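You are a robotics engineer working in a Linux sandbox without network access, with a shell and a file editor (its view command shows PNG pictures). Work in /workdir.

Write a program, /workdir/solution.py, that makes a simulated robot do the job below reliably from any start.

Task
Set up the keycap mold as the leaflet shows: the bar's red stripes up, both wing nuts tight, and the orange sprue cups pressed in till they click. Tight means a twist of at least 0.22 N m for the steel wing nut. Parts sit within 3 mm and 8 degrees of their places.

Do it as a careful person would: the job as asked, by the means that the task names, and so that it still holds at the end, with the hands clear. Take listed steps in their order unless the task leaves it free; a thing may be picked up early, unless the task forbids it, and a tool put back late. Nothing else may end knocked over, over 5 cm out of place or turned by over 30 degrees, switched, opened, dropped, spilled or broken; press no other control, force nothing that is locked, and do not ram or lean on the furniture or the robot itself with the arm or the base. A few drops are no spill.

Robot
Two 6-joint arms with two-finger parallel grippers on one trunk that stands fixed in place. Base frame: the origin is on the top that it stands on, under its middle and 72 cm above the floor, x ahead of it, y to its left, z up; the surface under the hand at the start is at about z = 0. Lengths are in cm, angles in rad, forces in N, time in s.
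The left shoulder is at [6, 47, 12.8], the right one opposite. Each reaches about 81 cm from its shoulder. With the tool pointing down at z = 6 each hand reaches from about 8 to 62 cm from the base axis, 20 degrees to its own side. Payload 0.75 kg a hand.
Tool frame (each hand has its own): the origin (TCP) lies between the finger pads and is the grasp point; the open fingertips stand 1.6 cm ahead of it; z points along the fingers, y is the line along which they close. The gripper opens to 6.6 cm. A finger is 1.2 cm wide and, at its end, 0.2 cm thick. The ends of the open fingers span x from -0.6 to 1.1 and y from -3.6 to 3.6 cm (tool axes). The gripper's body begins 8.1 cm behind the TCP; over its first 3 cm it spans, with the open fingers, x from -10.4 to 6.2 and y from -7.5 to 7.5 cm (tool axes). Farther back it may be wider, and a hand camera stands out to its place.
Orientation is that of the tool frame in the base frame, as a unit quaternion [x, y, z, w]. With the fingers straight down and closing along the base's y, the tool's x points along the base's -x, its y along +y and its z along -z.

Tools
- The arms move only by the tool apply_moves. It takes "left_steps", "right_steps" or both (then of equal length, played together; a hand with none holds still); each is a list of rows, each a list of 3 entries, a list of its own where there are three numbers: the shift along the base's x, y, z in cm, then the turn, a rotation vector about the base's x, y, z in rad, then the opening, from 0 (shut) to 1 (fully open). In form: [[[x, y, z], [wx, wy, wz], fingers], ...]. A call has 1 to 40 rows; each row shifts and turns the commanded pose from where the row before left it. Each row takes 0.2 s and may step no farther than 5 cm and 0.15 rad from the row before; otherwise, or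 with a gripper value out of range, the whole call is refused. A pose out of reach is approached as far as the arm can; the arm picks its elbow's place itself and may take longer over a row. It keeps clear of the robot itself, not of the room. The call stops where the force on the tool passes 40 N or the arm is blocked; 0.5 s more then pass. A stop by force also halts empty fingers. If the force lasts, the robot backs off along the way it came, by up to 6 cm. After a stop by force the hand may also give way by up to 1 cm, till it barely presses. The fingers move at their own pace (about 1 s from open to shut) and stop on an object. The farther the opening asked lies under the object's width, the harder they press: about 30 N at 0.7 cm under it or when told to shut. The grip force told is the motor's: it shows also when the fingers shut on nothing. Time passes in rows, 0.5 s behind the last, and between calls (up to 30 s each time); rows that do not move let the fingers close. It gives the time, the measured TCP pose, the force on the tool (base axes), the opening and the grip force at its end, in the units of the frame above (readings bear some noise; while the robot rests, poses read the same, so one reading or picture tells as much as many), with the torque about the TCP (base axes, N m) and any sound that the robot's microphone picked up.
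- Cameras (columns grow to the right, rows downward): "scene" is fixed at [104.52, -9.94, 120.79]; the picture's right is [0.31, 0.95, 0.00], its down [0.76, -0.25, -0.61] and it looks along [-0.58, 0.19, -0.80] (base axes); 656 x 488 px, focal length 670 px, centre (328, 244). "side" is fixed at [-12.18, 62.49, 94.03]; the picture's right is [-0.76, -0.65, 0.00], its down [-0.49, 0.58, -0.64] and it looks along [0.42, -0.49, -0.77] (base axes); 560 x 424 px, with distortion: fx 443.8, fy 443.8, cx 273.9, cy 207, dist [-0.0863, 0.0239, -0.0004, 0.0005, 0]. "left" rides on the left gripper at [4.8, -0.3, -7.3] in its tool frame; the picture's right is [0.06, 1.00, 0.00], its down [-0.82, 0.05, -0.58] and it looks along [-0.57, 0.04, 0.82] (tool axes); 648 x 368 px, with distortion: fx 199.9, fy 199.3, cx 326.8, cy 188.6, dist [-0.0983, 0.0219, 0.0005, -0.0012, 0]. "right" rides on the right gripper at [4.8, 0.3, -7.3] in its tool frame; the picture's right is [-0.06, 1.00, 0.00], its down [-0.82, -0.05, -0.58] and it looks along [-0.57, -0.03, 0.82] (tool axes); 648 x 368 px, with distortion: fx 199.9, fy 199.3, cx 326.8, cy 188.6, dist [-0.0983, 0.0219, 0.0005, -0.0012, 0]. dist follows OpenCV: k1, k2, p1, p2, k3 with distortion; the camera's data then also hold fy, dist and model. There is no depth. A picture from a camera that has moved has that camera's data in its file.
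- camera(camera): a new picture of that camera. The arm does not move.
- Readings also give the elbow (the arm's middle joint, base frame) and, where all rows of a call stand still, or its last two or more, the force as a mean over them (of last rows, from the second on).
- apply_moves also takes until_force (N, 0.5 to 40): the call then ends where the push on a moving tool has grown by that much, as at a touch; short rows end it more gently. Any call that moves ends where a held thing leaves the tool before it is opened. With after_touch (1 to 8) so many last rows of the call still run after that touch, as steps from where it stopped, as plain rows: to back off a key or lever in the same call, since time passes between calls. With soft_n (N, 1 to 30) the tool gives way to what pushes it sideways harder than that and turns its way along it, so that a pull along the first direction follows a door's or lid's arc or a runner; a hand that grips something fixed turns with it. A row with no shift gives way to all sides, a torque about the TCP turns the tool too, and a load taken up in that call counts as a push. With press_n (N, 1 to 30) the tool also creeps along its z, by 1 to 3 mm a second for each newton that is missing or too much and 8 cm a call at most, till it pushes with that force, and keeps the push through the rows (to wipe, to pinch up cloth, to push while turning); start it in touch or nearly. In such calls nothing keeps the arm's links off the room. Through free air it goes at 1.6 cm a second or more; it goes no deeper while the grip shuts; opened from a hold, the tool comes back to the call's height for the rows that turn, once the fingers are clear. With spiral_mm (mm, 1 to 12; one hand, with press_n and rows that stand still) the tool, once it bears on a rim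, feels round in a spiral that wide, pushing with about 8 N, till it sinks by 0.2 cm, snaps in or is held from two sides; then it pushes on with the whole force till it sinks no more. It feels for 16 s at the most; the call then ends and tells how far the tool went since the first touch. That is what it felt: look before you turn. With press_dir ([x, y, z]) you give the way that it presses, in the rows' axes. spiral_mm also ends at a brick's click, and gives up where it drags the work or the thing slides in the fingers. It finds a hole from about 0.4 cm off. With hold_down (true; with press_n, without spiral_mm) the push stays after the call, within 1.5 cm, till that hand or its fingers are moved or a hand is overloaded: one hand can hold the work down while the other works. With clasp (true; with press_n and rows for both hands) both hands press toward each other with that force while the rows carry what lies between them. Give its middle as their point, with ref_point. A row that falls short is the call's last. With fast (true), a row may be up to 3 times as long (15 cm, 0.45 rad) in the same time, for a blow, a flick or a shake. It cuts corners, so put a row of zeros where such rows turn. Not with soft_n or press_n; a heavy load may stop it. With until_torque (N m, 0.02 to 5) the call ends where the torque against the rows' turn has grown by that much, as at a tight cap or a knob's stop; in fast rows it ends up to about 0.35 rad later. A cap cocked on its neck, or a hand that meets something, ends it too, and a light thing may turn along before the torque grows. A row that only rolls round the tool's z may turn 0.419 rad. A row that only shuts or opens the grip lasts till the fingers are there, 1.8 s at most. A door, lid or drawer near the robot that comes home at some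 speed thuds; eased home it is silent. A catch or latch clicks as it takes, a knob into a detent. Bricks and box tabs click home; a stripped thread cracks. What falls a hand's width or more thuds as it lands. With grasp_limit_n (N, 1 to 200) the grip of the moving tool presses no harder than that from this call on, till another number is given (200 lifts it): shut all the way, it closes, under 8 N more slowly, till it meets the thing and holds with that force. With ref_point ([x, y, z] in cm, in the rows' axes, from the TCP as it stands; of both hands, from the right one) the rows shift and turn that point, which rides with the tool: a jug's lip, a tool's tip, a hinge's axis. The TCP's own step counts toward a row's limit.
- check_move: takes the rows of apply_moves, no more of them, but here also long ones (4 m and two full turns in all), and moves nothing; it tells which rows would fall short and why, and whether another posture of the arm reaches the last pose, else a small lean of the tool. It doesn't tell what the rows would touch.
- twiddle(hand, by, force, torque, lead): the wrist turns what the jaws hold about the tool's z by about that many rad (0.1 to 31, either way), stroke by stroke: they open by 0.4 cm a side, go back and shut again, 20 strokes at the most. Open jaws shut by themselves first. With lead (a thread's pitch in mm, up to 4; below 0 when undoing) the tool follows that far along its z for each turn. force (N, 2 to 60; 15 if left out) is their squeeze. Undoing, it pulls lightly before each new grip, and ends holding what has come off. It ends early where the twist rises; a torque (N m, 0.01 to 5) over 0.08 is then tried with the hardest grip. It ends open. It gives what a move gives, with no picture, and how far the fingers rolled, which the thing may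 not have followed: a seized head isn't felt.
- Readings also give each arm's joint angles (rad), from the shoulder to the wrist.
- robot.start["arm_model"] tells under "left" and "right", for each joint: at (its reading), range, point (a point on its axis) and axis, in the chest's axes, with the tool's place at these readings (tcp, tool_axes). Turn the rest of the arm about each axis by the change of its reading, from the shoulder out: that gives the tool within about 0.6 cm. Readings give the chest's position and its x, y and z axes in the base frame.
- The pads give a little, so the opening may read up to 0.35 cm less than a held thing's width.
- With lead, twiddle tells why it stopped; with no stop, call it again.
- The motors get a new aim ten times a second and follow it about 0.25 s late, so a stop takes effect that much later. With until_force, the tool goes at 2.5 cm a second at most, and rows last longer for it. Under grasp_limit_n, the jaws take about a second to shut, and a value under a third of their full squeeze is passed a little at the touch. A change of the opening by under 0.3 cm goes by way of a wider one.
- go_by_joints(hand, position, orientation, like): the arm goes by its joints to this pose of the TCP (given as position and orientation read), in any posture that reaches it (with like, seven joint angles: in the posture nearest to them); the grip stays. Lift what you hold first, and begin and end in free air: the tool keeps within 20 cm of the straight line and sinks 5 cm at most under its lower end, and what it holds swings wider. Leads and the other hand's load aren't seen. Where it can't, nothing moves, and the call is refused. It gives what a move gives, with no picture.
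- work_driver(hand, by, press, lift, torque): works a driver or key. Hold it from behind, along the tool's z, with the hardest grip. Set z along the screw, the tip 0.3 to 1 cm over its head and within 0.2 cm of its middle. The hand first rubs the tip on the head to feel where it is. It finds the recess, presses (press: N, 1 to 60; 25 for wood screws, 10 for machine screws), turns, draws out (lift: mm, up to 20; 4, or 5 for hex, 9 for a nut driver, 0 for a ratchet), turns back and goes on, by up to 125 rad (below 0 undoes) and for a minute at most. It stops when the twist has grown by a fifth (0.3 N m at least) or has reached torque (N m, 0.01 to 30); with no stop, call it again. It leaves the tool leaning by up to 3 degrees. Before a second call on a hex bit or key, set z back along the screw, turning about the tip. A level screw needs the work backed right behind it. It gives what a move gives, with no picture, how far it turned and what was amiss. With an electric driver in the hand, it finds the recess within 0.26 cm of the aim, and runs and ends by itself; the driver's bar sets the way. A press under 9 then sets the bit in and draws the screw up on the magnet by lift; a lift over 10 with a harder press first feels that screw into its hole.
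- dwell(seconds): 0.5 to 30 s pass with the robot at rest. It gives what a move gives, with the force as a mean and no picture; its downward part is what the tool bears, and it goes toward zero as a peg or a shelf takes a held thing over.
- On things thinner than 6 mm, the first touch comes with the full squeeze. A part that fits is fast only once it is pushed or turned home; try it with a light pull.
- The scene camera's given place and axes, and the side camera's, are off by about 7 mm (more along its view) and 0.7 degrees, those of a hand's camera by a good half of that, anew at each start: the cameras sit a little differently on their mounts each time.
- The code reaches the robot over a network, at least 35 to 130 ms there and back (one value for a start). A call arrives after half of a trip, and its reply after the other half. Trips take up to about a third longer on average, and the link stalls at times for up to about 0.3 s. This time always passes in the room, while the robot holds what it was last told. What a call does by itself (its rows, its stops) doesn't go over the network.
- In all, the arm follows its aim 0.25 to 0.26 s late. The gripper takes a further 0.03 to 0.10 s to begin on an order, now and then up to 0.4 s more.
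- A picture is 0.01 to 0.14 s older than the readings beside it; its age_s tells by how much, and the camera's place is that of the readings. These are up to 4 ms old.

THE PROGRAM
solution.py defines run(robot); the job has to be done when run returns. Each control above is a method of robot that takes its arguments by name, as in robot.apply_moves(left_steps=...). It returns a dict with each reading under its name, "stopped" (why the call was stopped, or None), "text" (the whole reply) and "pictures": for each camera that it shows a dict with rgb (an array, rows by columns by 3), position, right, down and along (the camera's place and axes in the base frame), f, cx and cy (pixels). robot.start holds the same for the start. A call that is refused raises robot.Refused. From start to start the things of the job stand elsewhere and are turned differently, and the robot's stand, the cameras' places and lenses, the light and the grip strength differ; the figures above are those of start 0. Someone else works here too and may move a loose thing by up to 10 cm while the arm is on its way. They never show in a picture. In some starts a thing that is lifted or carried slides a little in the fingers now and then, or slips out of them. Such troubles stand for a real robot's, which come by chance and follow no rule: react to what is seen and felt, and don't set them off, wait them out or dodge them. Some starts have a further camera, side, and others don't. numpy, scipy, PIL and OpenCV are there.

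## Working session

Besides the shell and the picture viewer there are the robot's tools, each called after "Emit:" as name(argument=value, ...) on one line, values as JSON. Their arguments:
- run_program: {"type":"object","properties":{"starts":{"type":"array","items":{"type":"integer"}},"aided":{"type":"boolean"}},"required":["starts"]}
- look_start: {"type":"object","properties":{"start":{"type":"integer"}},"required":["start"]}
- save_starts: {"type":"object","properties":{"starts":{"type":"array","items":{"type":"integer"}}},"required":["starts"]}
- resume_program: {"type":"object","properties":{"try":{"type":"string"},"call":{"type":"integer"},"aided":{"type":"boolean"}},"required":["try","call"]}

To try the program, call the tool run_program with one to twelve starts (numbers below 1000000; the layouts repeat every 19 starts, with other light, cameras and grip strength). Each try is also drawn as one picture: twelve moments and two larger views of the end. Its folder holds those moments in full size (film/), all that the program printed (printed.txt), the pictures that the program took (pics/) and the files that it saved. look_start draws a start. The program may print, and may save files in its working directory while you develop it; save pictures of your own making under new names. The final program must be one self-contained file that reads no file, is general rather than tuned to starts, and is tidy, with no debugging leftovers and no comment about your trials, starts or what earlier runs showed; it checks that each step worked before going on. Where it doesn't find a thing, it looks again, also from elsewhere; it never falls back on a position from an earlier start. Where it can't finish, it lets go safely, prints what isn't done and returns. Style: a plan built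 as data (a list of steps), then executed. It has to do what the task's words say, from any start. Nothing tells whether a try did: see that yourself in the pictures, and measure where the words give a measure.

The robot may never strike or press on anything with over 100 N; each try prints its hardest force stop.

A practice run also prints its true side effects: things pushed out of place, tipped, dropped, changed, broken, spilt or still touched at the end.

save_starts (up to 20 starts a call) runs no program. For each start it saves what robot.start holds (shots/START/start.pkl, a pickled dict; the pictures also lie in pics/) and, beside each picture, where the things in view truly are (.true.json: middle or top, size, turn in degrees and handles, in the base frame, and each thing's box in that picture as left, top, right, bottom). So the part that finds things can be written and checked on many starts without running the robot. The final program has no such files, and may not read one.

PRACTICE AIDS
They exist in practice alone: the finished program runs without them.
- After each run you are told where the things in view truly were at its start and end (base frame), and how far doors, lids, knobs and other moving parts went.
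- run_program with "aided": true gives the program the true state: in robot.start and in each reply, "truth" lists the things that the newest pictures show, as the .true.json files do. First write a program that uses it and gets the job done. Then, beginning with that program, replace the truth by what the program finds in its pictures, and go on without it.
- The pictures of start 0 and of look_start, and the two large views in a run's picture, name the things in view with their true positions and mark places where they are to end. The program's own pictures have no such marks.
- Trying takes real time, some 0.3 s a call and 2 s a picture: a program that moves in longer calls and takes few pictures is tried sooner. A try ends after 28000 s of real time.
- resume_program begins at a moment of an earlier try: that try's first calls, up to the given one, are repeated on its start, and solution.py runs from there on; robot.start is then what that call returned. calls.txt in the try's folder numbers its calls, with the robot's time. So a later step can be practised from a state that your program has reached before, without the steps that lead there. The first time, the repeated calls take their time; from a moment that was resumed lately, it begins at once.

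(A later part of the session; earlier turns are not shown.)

Emit:
run_program(starts=[0,1,4])

```text
start 0: the program ran to its end; ended at 82 s after 102 calls; force stops 0; side effects: none; picture: runs/003_start0/film.png
truly, at the start (base frame, cm): pink mold block middle [22.2, 20.5, 2.0], turned -86.0 degrees; small mold core middle [29.7, -25.5, 1.7], turned -93.0 degrees; teal mold block middle [26.2, 29.0, 2.0], turned -89.0 degrees; large mold core middle [21.7, -18.5, 1.7], turned -89.0 degrees; yellow mold block middle [30.2, 22.5, 2.0], turned -87.0 degrees; medium mold core middle [29.2, -17.5, 1.7], turned -91.0 degrees; mold clamp bar middle [18.7, 1.5, 2.3], turned -90.0 degrees; steel wing nut middle [38.2, 24.5, 1.9], turned -90.0 degrees; steel wing nut middle [38.2, 31.5, 1.9], turned -90.0 degrees; sprue cup middle [38.2, -22.5, 2.0], turned -90.0 degrees; sprue cup middle [38.2, -27.8, 2.0], turned -90.0 degrees; sprue cup middle [38.2, -33.1, 2.0], turned -90.0 degrees; mold clamp base middle [27.2, 1.5, 4.3], turned -90.0 degrees; keycap mold board middle [30.7, 1.5, 1.0], turned -90.0 degrees; yellow tray middle [27.2, -50.5, 1.5], turned -90.0 degrees
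truly, at the end (base frame, cm): pink mold block middle [22.2, 20.5, 2.0], turned -86.0 degrees; small mold core middle [29.7, -25.5, 1.7], turned -93.0 degrees; teal mold block middle [26.2, 29.0, 2.0], turned -89.0 degrees; large mold core middle [21.7, -18.5, 1.7], turned -89.0 degrees; yellow mold block middle [30.2, 22.5, 2.0], turned -87.0 degrees; medium mold core middle [29.2, -17.5, 1.7], turned -91.0 degrees; mold clamp bar middle [18.7, 1.5, 2.3], turned -90.0 degrees; steel wing nut middle [38.2, 24.5, 1.9], turned -90.0 degrees; steel wing nut middle [38.2, 31.5, 1.9], turned -90.0 degrees; sprue cup middle [38.2, -22.5, 2.0], turned -90.0 degrees; sprue cup middle [38.2, -27.8, 2.0], turned -90.0 degrees; sprue cup middle [38.2, -33.1, 2.0], turned -90.0 degrees; mold clamp base middle [27.2, 1.5, 4.3], turned -90.0 degrees; keycap mold board middle [30.7, 1.5, 1.0], turned -90.0 degrees; keycap mold leaflet middle [58.6, 37.7, 13.3], turned -91.0 degrees; purple t-shirt middle [33.1, 70.1, 2.4], its own corners (two of the hem, then the upper outer ends) [[26.3, 69.1, 0.1], [28.8, 69.3, 0.2], [36.4, 65.6, 0.1], [25.6, 81.0, 0.1]], the middle of its top edge [37.7, 75.1, 0.2], 20% lying open
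real 158.49021458625793

start 1: the program ran to its end; ended at 80 s after 102 calls; force stops 0; side effects: none; picture: runs/003_start1/film.png
truly, at the start (base frame, cm): pink mold block middle [22.2, 20.5, 2.0], turned -86.0 degrees; small mold core middle [29.7, -25.5, 1.7], turned -93.0 degrees; teal mold block middle [26.2, 29.0, 2.0], turned -89.0 degrees; large mold core middle [21.7, -18.5, 1.7], turned -89.0 degrees; yellow mold block middle [30.2, 22.5, 2.0], turned -87.0 degrees; medium mold core middle [29.2, -17.5, 1.7], turned -91.0 degrees; mold clamp bar middle [18.7, 1.5, 2.3], turned -90.0 degrees; steel wing nut middle [38.2, 24.5, 1.9], turned -90.0 degrees; steel wing nut middle [38.2, 31.5, 1.9], turned -90.0 degrees; sprue cup middle [38.2, -22.5, 2.0], turned -90.0 degrees; sprue cup middle [38.2, -27.8, 2.0], turned -90.0 degrees; sprue cup middle [38.2, -33.1, 2.0], turned -90.0 degrees; mold clamp base middle [27.2, 1.5, 4.3], turned -90.0 degrees; keycap mold board middle [30.7, 1.5, 1.0], turned -90.0 degrees; yellow tray middle [27.2, -50.5, 1.5], turned -90.0 degrees
truly, at the end (base frame, cm): pink mold block middle [22.2, 20.5, 2.0], turned -86.0 degrees; small mold core middle [29.7, -25.5, 1.7], turned -93.0 degrees; teal mold block middle [26.2, 29.0, 2.0], turned -89.0 degrees; large mold core middle [21.7, -18.5, 1.7], turned -89.0 degrees; yellow mold block middle [30.2, 22.5, 2.0], turned -87.0 degrees; medium mold core middle [29.2, -17.5, 1.7], turned -91.0 degrees; mold clamp bar middle [18.7, 1.5, 2.3], turned -90.0 degrees; steel wing nut middle [38.2, 24.5, 1.9], turned -90.0 degrees; steel wing nut middle [38.2, 31.5, 1.9], turned -90.0 degrees; sprue cup middle [38.2, -22.5, 2.0], turned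 -90.0 degrees; sprue cup middle [38.2, -27.8, 2.0], turned -90.0 degrees; sprue cup middle [38.2, -33.1, 2.0], turned -90.0 degrees; mold clamp base middle [27.2, 1.5, 4.3], turned -90.0 degrees; keycap mold board middle [30.7, 1.5, 1.0], turned -90.0 degrees; keycap mold leaflet middle [58.3, 49.4, 13.3], turned -91.0 degrees; purple t-shirt middle [33.1, 70.1, 2.4], its own corners (two of the hem, then the upper outer ends) [[26.3, 69.1, 0.1], [28.8, 69.3, 0.2], [36.4, 65.6, 0.1], [25.6, 81.0, 0.1]], the middle of its top edge [37.7, 75.1, 0.2], 20% lying open
real 155.43858814239502

start 4: the program ran to its end; ended at 81 s after 102 calls; force stops 0; side effects: none; picture: runs/003_start4/film.png
truly, at the start (base frame, cm): pink mold block middle [22.2, 20.5, 2.0], turned -86.0 degrees; small mold core middle [29.7, -25.5, 1.7], turned -93.0 degrees; teal mold block middle [26.2, 29.0, 2.0], turned -89.0 degrees; large mold core middle [21.7, -18.5, 1.7], turned -89.0 degrees; yellow mold block middle [30.2, 22.5, 2.0], turned -87.0 degrees; medium mold core middle [29.2, -17.5, 1.7], turned -91.0 degrees; mold clamp bar middle [18.7, 1.5, 2.3], turned -90.0 degrees; steel wing nut middle [38.2, 24.5, 1.9], turned -90.0 degrees; steel wing nut middle [38.2, 31.5, 1.9], turned -90.0 degrees; sprue cup middle [38.2, -22.5, 2.0], turned -90.0 degrees; sprue cup middle [38.2, -27.8, 2.0], turned -90.0 degrees; sprue cup middle [38.2, -33.1, 2.0], turned -90.0 degrees; mold clamp base middle [27.2, 1.5, 4.3], turned -90.0 degrees; keycap mold board middle [30.7, 1.5, 1.0], turned -90.0 degrees; yellow tray middle [27.2, -50.5, 1.5], turned -90.0 degrees; keycap mold leaflet middle [58.7, 41.5, 13.3], turned -90.0 degrees
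truly, at the end (base frame, cm): pink mold block middle [22.2, 20.5, 2.0], turned -86.0 degrees; small mold core middle [20.7, -26.5, 1.7], turned -100.0 degrees; teal mold block middle [26.2, 29.0, 2.0], turned -89.0 degrees; large mold core middle [21.7, -18.5, 1.7], turned -89.0 degrees; yellow mold block middle [30.2, 22.5, 2.0], turned -87.0 degrees; medium mold core middle [29.2, -17.5, 1.7], turned -91.0 degrees; mold clamp bar middle [18.7, 1.5, 2.3], turned -90.0 degrees; steel wing nut middle [38.2, 24.5, 1.9], turned -90.0 degrees; steel wing nut middle [38.2, 31.5, 1.9], turned -90.0 degrees; sprue cup middle [38.2, -22.5, 2.0], turned -90.0 degrees; sprue cup middle [38.2, -27.8, 2.0], turned -90.0 degrees; sprue cup middle [38.2, -33.1, 2.0], turned -90.0 degrees; mold clamp base middle [27.2, 1.5, 4.3], turned -90.0 degrees; keycap mold board middle [30.7, 1.5, 1.0], turned -90.0 degrees; keycap mold leaflet middle [58.7, 41.5, 13.3], turned -90.0 degrees; purple t-shirt middle [33.1, 70.1, 2.4], its own corners (two of the hem, then the upper outer ends) [[26.3, 69.1, 0.1], [28.8, 69.3, 0.2], [36.4, 65.6, 0.1], [25.6, 81.0, 0.1]], the middle of its top edge [37.7, 75.1, 0.2], 20% lying open
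real 158.84741187095642
```

```bash
cd /workdir; ls runs
```

```text
002_start3
003_start0
003_start1
003_start4
```

```bash
cd /workdir; cat > vw.py <<'E'
import cv2,numpy as np,pickle
def sheet(ims,cols,out,labels=None):
    ims=[np.ascontiguousarray(i) for i in ims]
    H=max(i.shape[0] for i in ims);W=max(i.shape[1] for i in ims)
    ims=[cv2.copyMakeBorder(i,0,H-i.shape[0],0,W-i.shape[1],cv2.BORDER_CONSTANT) for i in ims]
    if labels:
        for i,l in zip(ims,labels):
            cv2.putText(i,str(l),(4,16),0,0.55,(0,0,0),3);cv2.putText(i,str(l),(4,16),0,0.55,(255,255,0),1)
    while len(ims)%cols: ims.append(ims[0]*0)
    cv2.imwrite(out,np.vstack([np.hstack(ims[i*cols:i*cols+cols]) for i in range(len(ims)//cols)])[:,:,::-1])
def zoom(im,x0,y0,x1,y1,k): return cv2.resize(im[y0:y1,x0:x1],None,fx=k,fy=k,interpolation=cv2.INTER_CUBIC)
E
python3 -c "
from vw import *
L=pickle.load(open('runs/003_start1/log.pkl','rb'))
idx=[i for i in range(len(L)) if not 9<=i<21]
print(len(L))
sheet([r['pictures'][c]['rgb'][:260,130:520] for c,_,r in [L[i] for i in idx]],5,'v/b.png',idx)
"
```

```text
38
```

View /workdir/v/b.png

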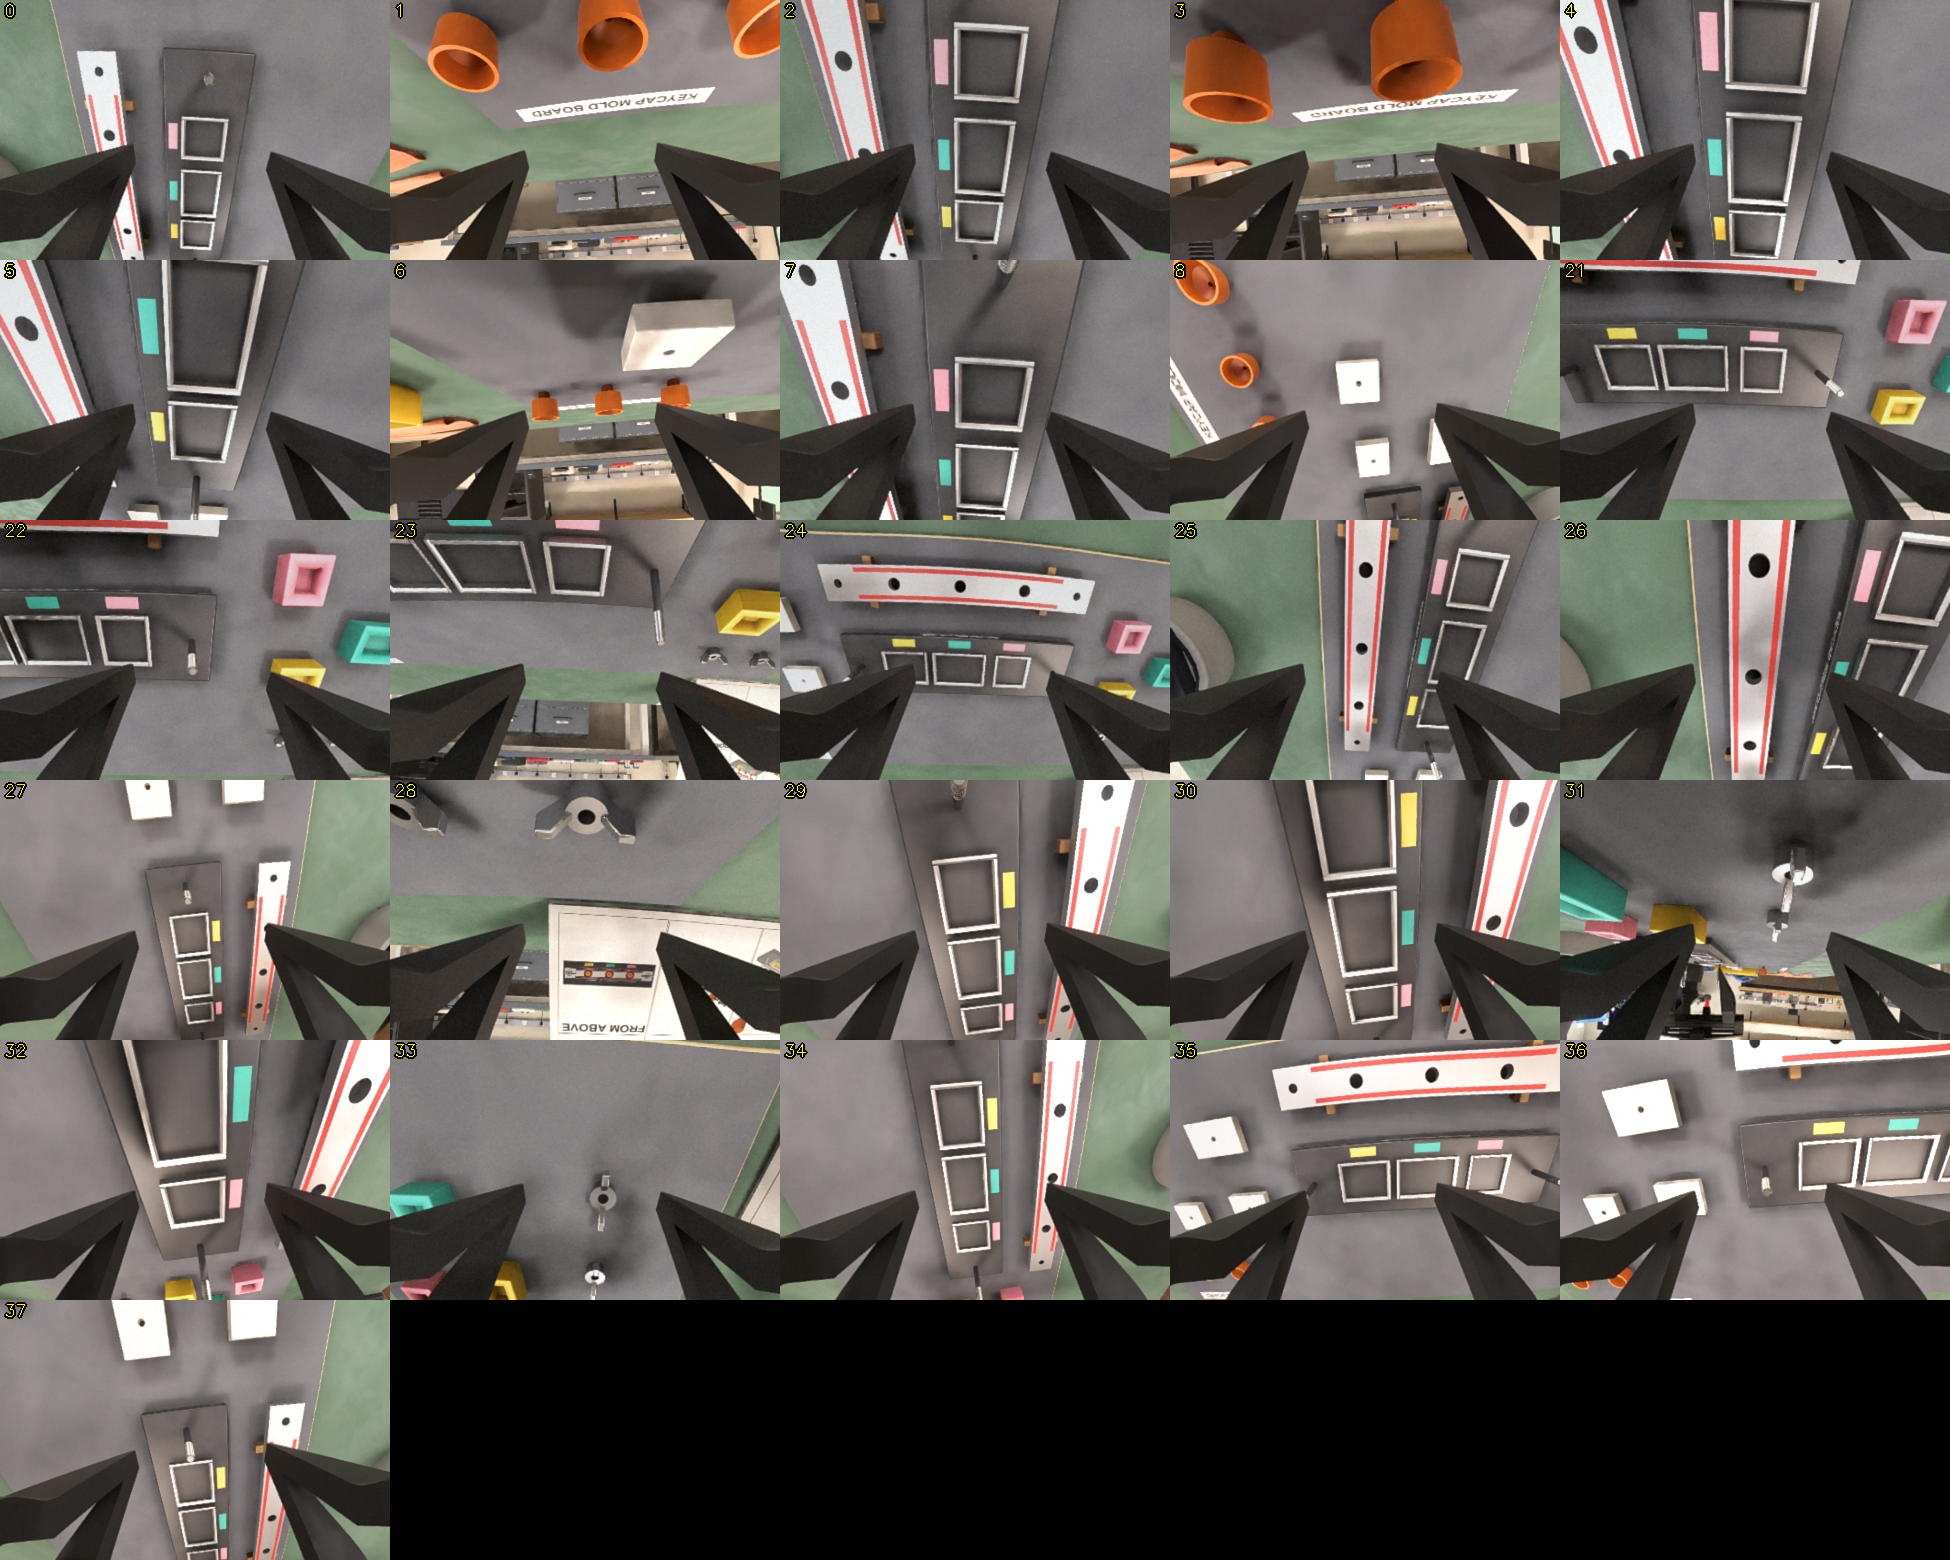

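```bash
cd /workdir; python3 -c "
from vw import *
L=pickle.load(open('runs/003_start1/log.pkl','rb'))
I=[r['pictures'][c]['rgb'] for c,_,r in L]
g=lambda im:(255*(im/255.)**0.7).astype('uint8')
sheet([zoom(I[7],260,70,420,190,4),zoom(I[6],260,30,420,190,3),g(zoom(I[23],330,30,490,150,4)),g(zoom(I[28],250,0,410,120,4)),g(zoom(I[31],290,50,450,170,4)),zoom(I[1],280,0,440,120,4)],3,'v/b.png')
"
```

```text
(no output)
```

View /workdir/v/b.png

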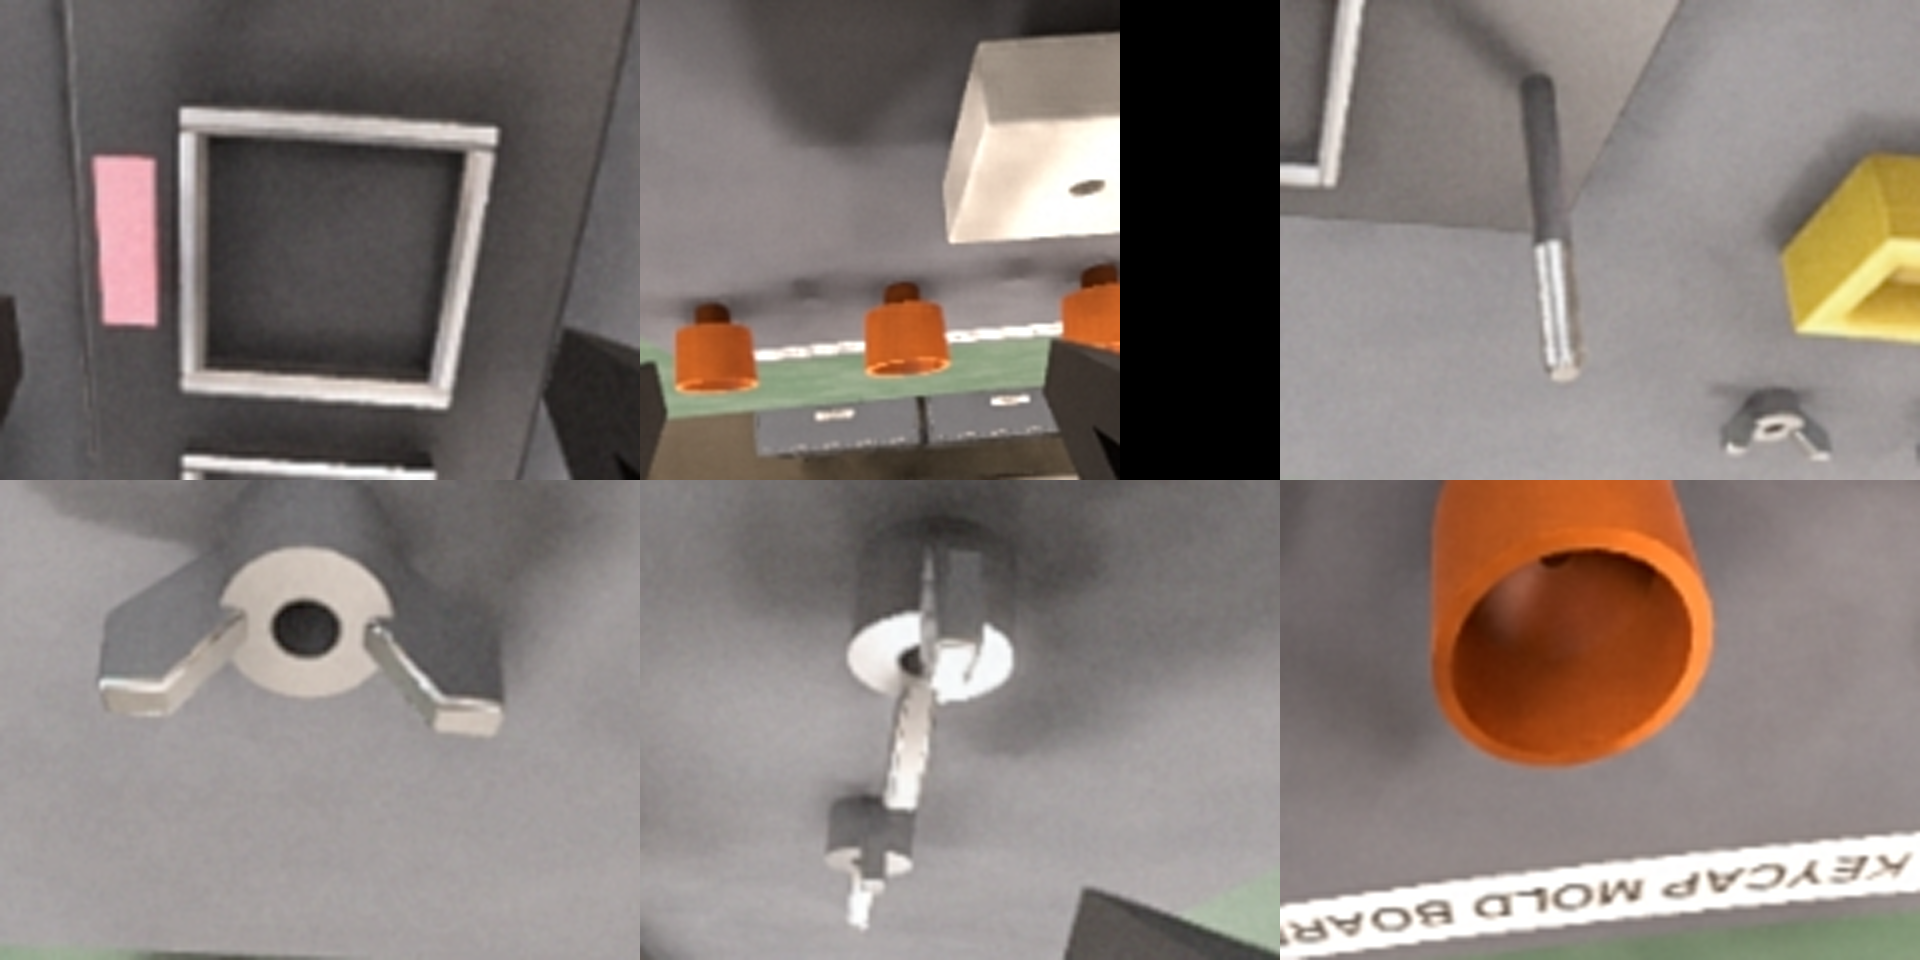

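```bash
cd /workdir; cat > kin.py <<'E'
import numpy as np, cv2
from scipy.spatial.transform import Rotation
np.set_printoptions(precision=3,suppress=True,linewidth=200)
def rot(v): return cv2.Rodrigues(np.asarray(v,float))[0]
def rotvec(m): return Rotation.from_matrix(m).as_rotvec()
def pose(R=np.eye(3),p=(0,0,0)):
    T=np.eye(4);T[:3,:3]=R;T[:3,3]=p;return T
inv=np.linalg.inv
J=[0,1,3,4,5,6]
class Kin:
    def __init__(s,start,h):
        m=start['arm_model'][h]
        c=np.array([0,0,12.8])
        s.at=np.array(m['at'])[J];s.pt=np.array(m['point'])[J]+c;s.ax=np.array(m['axis'])[J]
        s.ax/=np.linalg.norm(s.ax,axis=1)[:,None]
        s.T0=pose(Rotation.from_matrix(np.array(m['tool_axes']).T).as_matrix(),np.array(m['tcp'])+c)
    def fk(s,q,jac=False):
        T=np.eye(4);A=[];P=[]
        for a,p,d in zip(s.ax,s.pt,q-s.at):
            A.append(T[:3,:3]@a);P.append(T[:3,:3]@p+T[:3,3])
            R=rot(a*d);T=T@pose(R,p-R@p)
        T=T@s.T0
        if not jac: return T
        A=np.array(A);P=np.array(P)
        s.A=A;s.P=P
        return T,np.vstack([np.cross(A,T[:3,3]-P).T,A.T])
    def ik(s,G,q):
        q=np.array(q,float)
        for _ in range(30):
            T,Jm=s.fk(q,True)
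            e=np.r_[G[:3,3]-T[:3,3],rotvec(G[:3,:3]@T[:3,:3].T)]
            if np.abs(e).max()<1e-6: break
            q+=np.clip(np.linalg.solve(Jm,e),-.3,.3)
        return q
def readpose(r,h): return pose(Rotation.from_quat(r[h+'_orientation']).as_matrix(),r[h+'_position'])
def readq(r,h): return np.array(r[h+'_joint angles'])[J]
E
cat > t2.py <<'E'
from kin import *
import pickle,sys
MV,st=pickle.load(open('runs/003_start1/mv.pkl','rb'))
for h in ['left']:
    k=Kin(st,h);qp=None
    for c,r in MV[:58]:
        q=readq(r,h);T=readpose(r,h)
        qc=k.ik(pose(c[h][1],c[h][0]),q)
        e=k.fk(q)[:3,3]-T[:3,3]
        if qp is not None: print('%5.1f'%r['t'],'dcmd',' '.join('%4d'%x for x in ((qc-qcp)*1000).round()),'| dq',' '.join('%4d'%x for x in ((q-qp)*1000).round()),'| c-q',' '.join('%3d'%x for x in ((qc-q)*1000).round()),r[h+'_contact_force'],np.abs(e).max().round(2))
        qp=q;qcp=qc
E
python3 t2.py
```

```text
  4.5 dcmd  197  230 -257    0   27  197 | dq  192  211 -235    2   18  187 | c-q  12   6   2 -23 -34  21 [-0.8, 2.3, -0.7] 0.07
  5.9 dcmd   57  218 -216    0   -3   57 | dq   57  217 -206    0  -14   59 | c-q  12   7  -7 -23 -23  19 [-1.2, 2.2, -0.3] 0.05
  7.2 dcmd    8   58  -13    0  -44    8 | dq    5   50   -7    0  -45    6 | c-q  16  15 -14 -23 -22  21 [-1.2, 2.8, 0.3] 0.01
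  8.4 dcmd   -1   -6    8   98 -191  -39 | dq    0    4   -4   97 -182  -32 | c-q  14   5  -2 -22 -31  15 [0.3, 0.1, 0.2] 0.04
 11.6 dcmd  -44 -150  240  -98   98   -6 | dq  -34 -133  227  -89   93  -10 | c-q   5 -11  12 -31 -26  18 [0.4, -2.5, 0.0] 0.05
 12.5 dcmd   18   29 -120    0   91   18 | dq    8    9 -100   -1   83   12 | c-q  14   9  -8 -30 -18  24 [-0.8, 2.7, 1.0] 0.05
 13.3 dcmd   -4   -6   29    0  -23   -4 | dq    2    2   11   -4  -17    4 | c-q   8   1   9 -26 -24  16 [0.6, -0.9, 0.7] 0.05
 14.1 dcmd    4  -26   20    0    6    4 | dq    0   -9   19    0    2    0 | c-q  12 -16  10 -26 -20  20 [1.5, -2.8, -0.5] 0.01
 14.9 dcmd   -3   11  -14    0    3   -3 | dq    0   -2    2    0    5    0 | c-q   9  -3  -6 -26 -22  17 [-1.1, 0.7, -0.6] 0.05
 15.6 dcmd   12  -18   51    0  -33   12 | dq   11  -10   38    0  -30    8 | c-q  10 -12   7 -26 -24  21 [1.3, -2.9, -0.9] 0.05
 16.5 dcmd    3   50  -94    0   43    3 | dq    1   24  -71    0   35    4 | c-q  13  15 -15 -26 -16  20 [-1.9, 2.5, -1.0] 0.05
 17.8 dcmd    0    0    0    0    0    0 | dq    0    2   -2    0    0    0 | c-q  13  13 -13 -26 -16  20 [-1.3, 2.4, -1.5] 0.02
 18.6 dcmd   -3   -2   -1    0    3   -3 | dq    0    0   -3    0    5    0 | c-q  10  10 -11 -26 -18  17 [-1.8, 3.3, 0.0] 0.03
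 19.4 dcmd   13   -4   22    0  -18   13 | dq    7    0    1    0  -12    7 | c-q  16   7  10 -26 -24  23 [-0.1, -1.3, 0.9] 0.06
 20.1 dcmd  -33  -12   10    0    2  -33 | dq  -24    0   12    0   -2  -21 | c-q   7  -5   7 -26 -20  12 [1.9, -2.4, 0.1] 0.05
 20.9 dcmd   -3   -5    7    0   -3   -3 | dq    0    0    6    0    0   -2 | c-q   5 -10   9 -26 -23  11 [1.2, -3.4, -0.2] 0.07
 21.7 dcmd   -4   -6   21    0  -15   -4 | dq   -7   -5   26    0  -14   -5 | c-q   7 -11   4 -26 -23  12 [0.6, -3.5, -0.1] 0.06
 22.5 dcmd  -11   11   13    0  -24  -11 | dq   -9   -2   12    0  -22  -12 | c-q   5   1   5 -26 -25  13 [0.4, -1.3, -0.2] 0.03
 23.8 dcmd    0    0    0    0    0    0 | dq    0    0    2    0   -2    0 | c-q   5   1   3 -26 -23  13 [0.7, -1.4, 0.3] 0.02
 24.6 dcmd    1   -1  -11    0   12    1 | dq    0    0    0    0    9    0 | c-q   6   0  -8 -26 -20  14 [-0.3, 0.1, -0.7] 0.05
 25.4 dcmd    3   23  -61    0   38    3 | dq    0    7  -53    0   35    0 | c-q   9  15 -15 -26 -17  17 [-0.8, 1.9, -0.3] 0.01
 26.2 dcmd    5   -6    5    0    0    5 | dq    0    2   -1    0    3    0 | c-q  14   8  -9 -26 -19  22 [-1.1, 1.7, -0.2] 0.08
 26.9 dcmd    4   -1    3    0   -2    4 | dq    5    0    0    0    0    5 | c-q  14   6  -6 -26 -21  21 [-0.5, 0.4, 0.1] 0.07
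 27.7 dcmd   -4  -19   13    0    6   -4 | dq    0   -2    1    0    5    0 | c-q   9 -11   6 -26 -20  17 [1.7, -2.8, -0.7] 0.06
 28.5 dcmd   -3   24  -20    0   -4   -3 | dq    0    0    0    0   -3    0 | c-q   7  13 -14 -26 -21  14 [-1.3, 3.1, 0.2] 0.02
 29.8 dcmd    0    0    0    0    0    0 | dq    0    0   -1    0    0    0 | c-q   7  13 -13 -26 -21  14 [-0.7, 2.2, -0.4] 0.01
 30.6 dcmd    5    1    1    0   -2    5 | dq    0    0   -2    0    0    0 | c-q  12  14 -10 -26 -23  19 [-2.1, 2.1, -0.2] 0.03
 31.4 dcmd    0   11   -8    0   -3    0 | dq    0   10   -3    0   -4    0 | c-q  11  15 -15 -26 -22  19 [-1.8, 2.5, 0.0] 0.02
 32.1 dcmd   -8  -33   65    0  -32   -8 | dq    0   -5   43    0  -31    0 | c-q   3 -13   7 -26 -23  11 [1.1, -3.1, 1.1] 0.03
 32.9 dcmd    0    7   -7    0    0    0 | dq   -1   -2    2    0   -2   -2 | c-q   4  -4  -2 -26 -21  12 [0.6, -2.1, -0.7] 0.07
 33.7 dcmd   15   -7   15    0   -8   15 | dq    3    0    3    0   -3    4 | c-q  16 -11  10 -26 -25  24 [2.0, -2.6, -0.1] 0.09
 34.4 dcmd    4   26  -32    0    6    4 | dq    5    0  -10    0    0    5 | c-q  15  15 -13 -26 -19  23 [-0.2, 2.6, -0.3] 0.08
 35.8 dcmd    0    0    0    0    0    0 | dq    0    2    0    0    0    0 | c-q  15  13 -13 -26 -19  23 [-0.9, 3.0, -1.5] 0.03
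 36.6 dcmd    1    1    2    0   -2    1 | dq    0    0   -2    0    0    0 | c-q  16  14  -9 -26 -21  23 [-0.7, 2.5, 0.0] 0.06
 37.4 dcmd    2    7  -30    0   23    2 | dq    4    7  -28    0   21    3 | c-q  14  14 -11 -26 -19  22 [-0.5, 2.8, -0.1] 0.06
 38.1 dcmd  -15   20  -12    0   -8  -15 | dq   -7   21  -12    0   -2   -5 | c-q   6  13 -11 -26 -25  12 [-1.2, 2.2, -0.3] 0.04
 38.9 dcmd    4    1   -7    0    6    4 | dq    0    2   -5    0    0    0 | c-q  10  11 -13 -26 -19  17 [-0.9, 2.5, -0.2] 0.05
 39.7 dcmd    5   -1   18    0  -17    5 | dq    0    0    0   -2  -12    0 | c-q  15  10   5 -24 -24  22 [1.9, -0.8, 0.2] 0.02
 40.5 dcmd   -9    0   13    0  -12   -9 | dq    0    0   15    0  -14    0 | c-q   7  10   3 -24 -22  13 [0.8, -1.0, 0.4] 0.02
 41.8 dcmd    0    0    0    0    0    0 | dq    0    0    2    0    0    0 | c-q   7  10   1 -24 -22  13 [1.3, -0.4, -0.4] 0.04
 42.6 dcmd   -5   -7    1    0    6   -5 | dq   -5    0    0    0    5   -5 | c-q   6   3   2 -24 -22  13 [0.3, 0.8, 0.7] 0.01
 43.4 dcmd    9   12  -21    0    9    9 | dq    0    0   -5    0    7    0 | c-q  15  15 -15 -24 -19  22 [-1.4, 3.6, 0.1] 0.04
 44.1 dcmd  -10    3  -86    0   83  -10 | dq    0    7  -91    0   84   -2 | c-q   5  11  -9 -24 -21  14 [-0.8, 2.3, -0.2] 0.05
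 44.9 dcmd    6  -10   24    0  -14    6 | dq    0    0    2    0   -7    2 | c-q  11   1  13 -24 -28  18 [1.3, -2.0, 0.2] 0.06
 45.7 dcmd   -8   32  -46    0   14   -8 | dq    0   19  -19    0    7   -2 | c-q   3  14 -14 -24 -20  12 [-2.1, 3.0, -1.4] 0.03
 46.4 dcmd   12   19  -59    0   40   12 | dq    1   21  -60    0   36    5 | c-q  15  11 -13 -24 -16  19 [-1.4, 2.8, 0.1] 0.06
 47.8 dcmd    0    0    0    0    0    0 | dq    0    2   -3    0    2    0 | c-q  15   9 -10 -24 -18  19 [-1.9, 3.0, -0.1] 0.07
 49.0 dcmd   -4 -195  137    0   58   -4 | dq    2 -168  110    0   63    2 | c-q   9 -17  17 -24 -23  13 [1.1, -2.7, 1.3] 0.03
 51.9 dcmd    0    0    0    1    0 1570 | dq    5  -17   24  -29  -21 1578 | c-q   3  -1  -7   6  -3   5 [1.8, -1.6, -0.6] 0.02
 53.2 dcmd  -73 -161  343    0 -182  -74 | dq  -63 -166  339    0 -180  -60 | c-q  -7   4  -2   6  -5  -8 [1.5, -2.5, -0.5] 0.03
 54.8 dcmd  390   34  120 -791 -130  770 | dq  388   12  129 -786 -136  756 | c-q  -5  26 -11   1   1   6 [0.2, -0.3, 1.2] 0.02
 56.5 dcmd -185  181 -617  791  411 -565 | dq -182  185 -606  775  412 -544 | c-q  -8  23 -22  17   0 -15 [-1.8, 2.6, 0.3] 0.07
 59.5 dcmd   64    2  131   -1 -133 -1507 | dq   42   12  103   37 -114 -1527 | c-q  14  13   6 -21 -19   5 [-0.3, 0.5, -0.1] 0.06
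 60.7 dcmd    6   55  118    0 -173    6 | dq    7   46  126    0 -172   -2 | c-q  13  22  -2 -21 -20  13 [0.7, -0.3, 0.0] 0.04
 61.9 dcmd   -6  -66 -167    0  234   -6 | dq    0  -33 -155    0  227    0 | c-q   7 -11 -14 -21 -13   7 [-0.2, 0.0, -1.4] 0.06
 64.9 dcmd -757 -335  484    1 -150  814 | dq -757 -353  466   -7 -145  803 | c-q   7   7   4 -14 -18  18 [0.8, 0.1, 0.7] 0.05
 66.7 dcmd  126  -76  679 -1524 -844 1486 | dq  122 -113  687 -1491 -873 1450 | c-q  11  43  -4 -46  12  54 [0.8, 0.4, -0.8] 0.03
```

```bash
cd /workdir; cat > t2.py <<'E'
from kin import *
import pickle,sys
for run in ['003_start0','003_start1','003_start4']:
  MV,st=pickle.load(open(f'runs/{run}/mv.pkl','rb'))
  for h in ['left','right']:
    k=Kin(st,h);S=[];Tq=[];DQ=[];qp=0
    for c,r in MV[6:49]:
        q=readq(r,h);T=readpose(r,h)
        qc=k.ik(pose(c[h][1],c[h][0]),q)
        _,Jm=k.fk(q,True)
        tau=Jm.T@np.r_[np.array(r[h+'_contact_force'])/100,r[h+'_moment']]
        S.append(qc-q);Tq.append(tau);DQ.append(q-qp);qp=q
    S=np.array(S)[1:];Tq=np.array(Tq)[1:];DQ=np.array(DQ)[1:]
    print(run,h)
    for j in range(6):
        a,b=np.polyfit(S[:,j],Tq[:,j],1)
        up=S[DQ[:,j]>0.004,j]*1000;dn=S[DQ[:,j]<-0.004,j]*1000
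        print('  j',j,'kp %.1f off %.1f res %.3f (%.1f mrad)'%(a,-b/a*1000,np.std(Tq[:,j]-a*S[:,j]-b),np.std(Tq[:,j]-a*S[:,j]-b)/abs(a)*1000), ' band %.1f mid %.1f sd %.1f %.1f'%((up.mean()-dn.mean())/2,(up.mean()+dn.mean())/2,up.std(),dn.std()) if len(up) and len(dn) else '')
E
python3 t2.py
```

```text
003_start0 left
  j 0 kp -7.5 off 12.9 res 0.211 (28.2 mrad)  band 6.0 mid 10.2 sd 1.1 0.6
  j 1 kp -1.0 off 134.2 res 0.254 (254.9 mrad)  band 13.0 mid -6.5 sd 1.0 2.5
  j 2 kp -60.6 off 2.7 res 0.330 (5.5 mrad)  band 8.9 mid 4.1 sd 4.1 3.5
  j 3 kp 4.9 off -32.0 res 0.100 (20.6 mrad) 
  j 4 kp 84.6 off -25.5 res 0.347 (4.1 mrad)  band 2.4 mid -26.4 sd 2.1 2.8
  j 5 kp -3.3 off 18.1 res 0.022 (6.7 mrad)  band 7.0 mid 16.6 sd 2.6 2.0
003_start0 right
  j 0 kp -6.5 off 17.7 res 0.143 (21.8 mrad)  band 5.6 mid 13.5 sd 1.4 2.1
  j 1 kp -1.7 off 1.4 res 0.214 (124.9 mrad)  band 8.8 mid -1.3 sd 1.6 2.2
  j 2 kp -64.6 off 5.5 res 0.304 (4.7 mrad)  band 7.8 mid 5.4 sd 3.0 1.8
  j 3 kp -41.9 off -24.6 res 0.092 (2.2 mrad) 
  j 4 kp 26.8 off -22.8 res 0.299 (11.2 mrad)  band 2.0 mid -23.5 sd 1.8 1.6
  j 5 kp -3.7 off 26.3 res 0.023 (6.2 mrad)  band 6.1 mid 26.9 sd 1.8 2.4
003_start1 left
  j 0 kp -9.0 off 7.9 res 0.238 (26.6 mrad)  band 3.7 mid 10.1 sd 1.9 0.9
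  j 1 kp 16.8 off -1.1 res 0.287 (17.1 mrad)  band 13.7 mid -0.2 sd 1.5 2.5
  j 2 kp -78.0 off -1.3 res 0.266 (3.4 mrad)  band 10.4 mid -2.6 sd 3.8 1.9
  j 3 kp -32.8 off -25.9 res 0.099 (3.0 mrad) 
  j 4 kp 105.7 off -21.9 res 0.420 (4.0 mrad)  band 2.2 mid -21.6 sd 2.1 1.5
  j 5 kp -5.8 off 16.9 res 0.023 (3.9 mrad)  band 4.3 mid 16.7 sd 2.4 0.4
003_start1 right
  j 0 kp -13.6 off 12.4 res 0.168 (12.4 mrad)  band 6.2 mid 14.5 sd 2.3 1.4
  j 1 kp -4.6 off 1.1 res 0.180 (39.0 mrad)  band 10.1 mid -2.8 sd 1.0 1.7
  j 2 kp -55.8 off 5.4 res 0.274 (4.9 mrad)  band 7.6 mid 6.1 sd 0.7 1.7
  j 3 kp 2.9 off -26.6 res 0.112 (38.0 mrad) 
  j 4 kp 14.2 off -22.4 res 0.312 (21.9 mrad)  band 1.7 mid -27.5 sd 2.7 2.2
  j 5 kp -3.4 off 26.2 res 0.022 (6.5 mrad)  band 5.7 mid 25.5 sd 2.5 1.7
003_start4 left
  j 0 kp -9.6 off 11.5 res 0.183 (19.0 mrad)  band 4.3 mid 10.4 sd 2.4 0.9
  j 1 kp -3.7 off 13.5 res 0.406 (108.2 mrad)  band 12.3 mid -3.3 sd 2.4 2.5
  j 2 kp -69.6 off 2.7 res 0.377 (5.4 mrad)  band 9.2 mid 3.2 sd 3.4 2.3
  j 3 kp 7.7 off -28.7 res 0.074 (9.6 mrad) 
  j 4 kp 39.9 off -24.3 res 0.429 (10.7 mrad)  band 2.1 mid -24.9 sd 1.8 1.6
  j 5 kp -4.6 off 15.1 res 0.021 (4.7 mrad)  band 5.5 mid 14.7 sd 1.7 1.6
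003_start4 right
  j 0 kp -9.7 off 10.4 res 0.157 (16.3 mrad)  band 6.0 mid 13.1 sd 2.3 2.0
  j 1 kp -1.9 off 38.8 res 0.242 (130.3 mrad)  band 9.5 mid -3.4 sd 2.0 1.7
  j 2 kp -54.4 off 5.4 res 0.271 (5.0 mrad)  band 9.6 mid 4.3 sd 4.2 3.2
  j 3 kp -1901.4 off -21.7 res 0.106 (0.1 mrad) 
  j 4 kp 17.2 off -25.7 res 0.278 (16.2 mrad)  band 2.3 mid -26.1 sd 2.7 2.8
  j 5 kp -5.3 off 21.9 res 0.021 (4.1 mrad)  band 6.0 mid 23.3 sd 1.9 1.6
```

```bash
cd /workdir; cat > vis.py <<'E'
from kin import *
from vw import *
from scipy import ndimage as ndi
from scipy.optimize import least_squares
def campose(p): return pose(Rotation.from_matrix(np.array([p['right'],p['down'],p['along']]).T).as_matrix(),p['position'])
def ap(T,P): return np.asarray(P,float)@T[:3,:3].T+T[:3,3]
def flat(x,y,z,yaw): return pose(rot([0,0,np.radians(yaw)]),[x,y,z])
def tw(v): return pose(rot(v[3:]),v[:3])
class View:
    def __init__(s,p):
        s.rgb=p['rgb'];s.T=campose(p)
        s.K=np.array([[p['f'],0,p['cx']-0.5],[0,p.get('fy',p['f']),p['cy']-0.5],[0,0,1]]);s.d=np.array(p.get('dist',[0]*5),float)
        s.f=s.rgb.astype(np.float32)
    def proj(s,P):
        z=np.maximum(P[...,2],0.3);x=P[...,0]/z;y=P[...,1]/z
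        r=x*x+y*y;k1,k2,p1,p2,k3=s.d
        g=1+r*(k1+r*(k2+r*k3))
        return np.stack([(x*g+2*p1*x*y+p2*(r+2*x*x))*s.K[0,0]+s.K[0,2],(y*g+p1*(r+2*y*y)+2*p2*x*y)*s.K[1,1]+s.K[1,2]],-1)
    def ray(s,uv):
        u=cv2.undistortPointsIter(np.asarray(uv,float).reshape(-1,1,2),s.K,s.d,None,None,(3,50,1e-8)).reshape(-1,2)
        return np.c_[u,np.ones(len(u))]
    def onplane(s,T,uv,z):
        d=s.ray(uv)@T[:3,:3].T
        return T[:3,3]+d*((z-T[2,3])/d[:,2])[:,None]
    def ortho(s,T,x0,x1,y0,y1,z,k):
        X,Y=np.meshgrid(np.arange(x0,x1,1/k),np.arange(y1,y0,-1/k))
        uv=s.proj(ap(inv(T),np.stack([X,Y,X*0+z],-1))).astype(np.float32)
        return cv2.remap(s.rgb,uv[...,0],uv[...,1],cv2.INTER_CUBIC)
def load(run):
    L=pickle.load(open(f'runs/{run}/log.pkl','rb'))
    V=[]
    for c,r,p in L:
        v=View(p['pictures'][c]);v.h=c;v.r=r;V.append(v)
    return V
E
cat > t3.py <<'E'
from vis import *
V=load('002_start3')
sheet([zoom(V[7].rgb,40,0,600,200,3.4),zoom(V[8].rgb,40,0,600,200,3.4)],1,'v/b.png')
E
python3 t3.py
```

```text
(no output)
```

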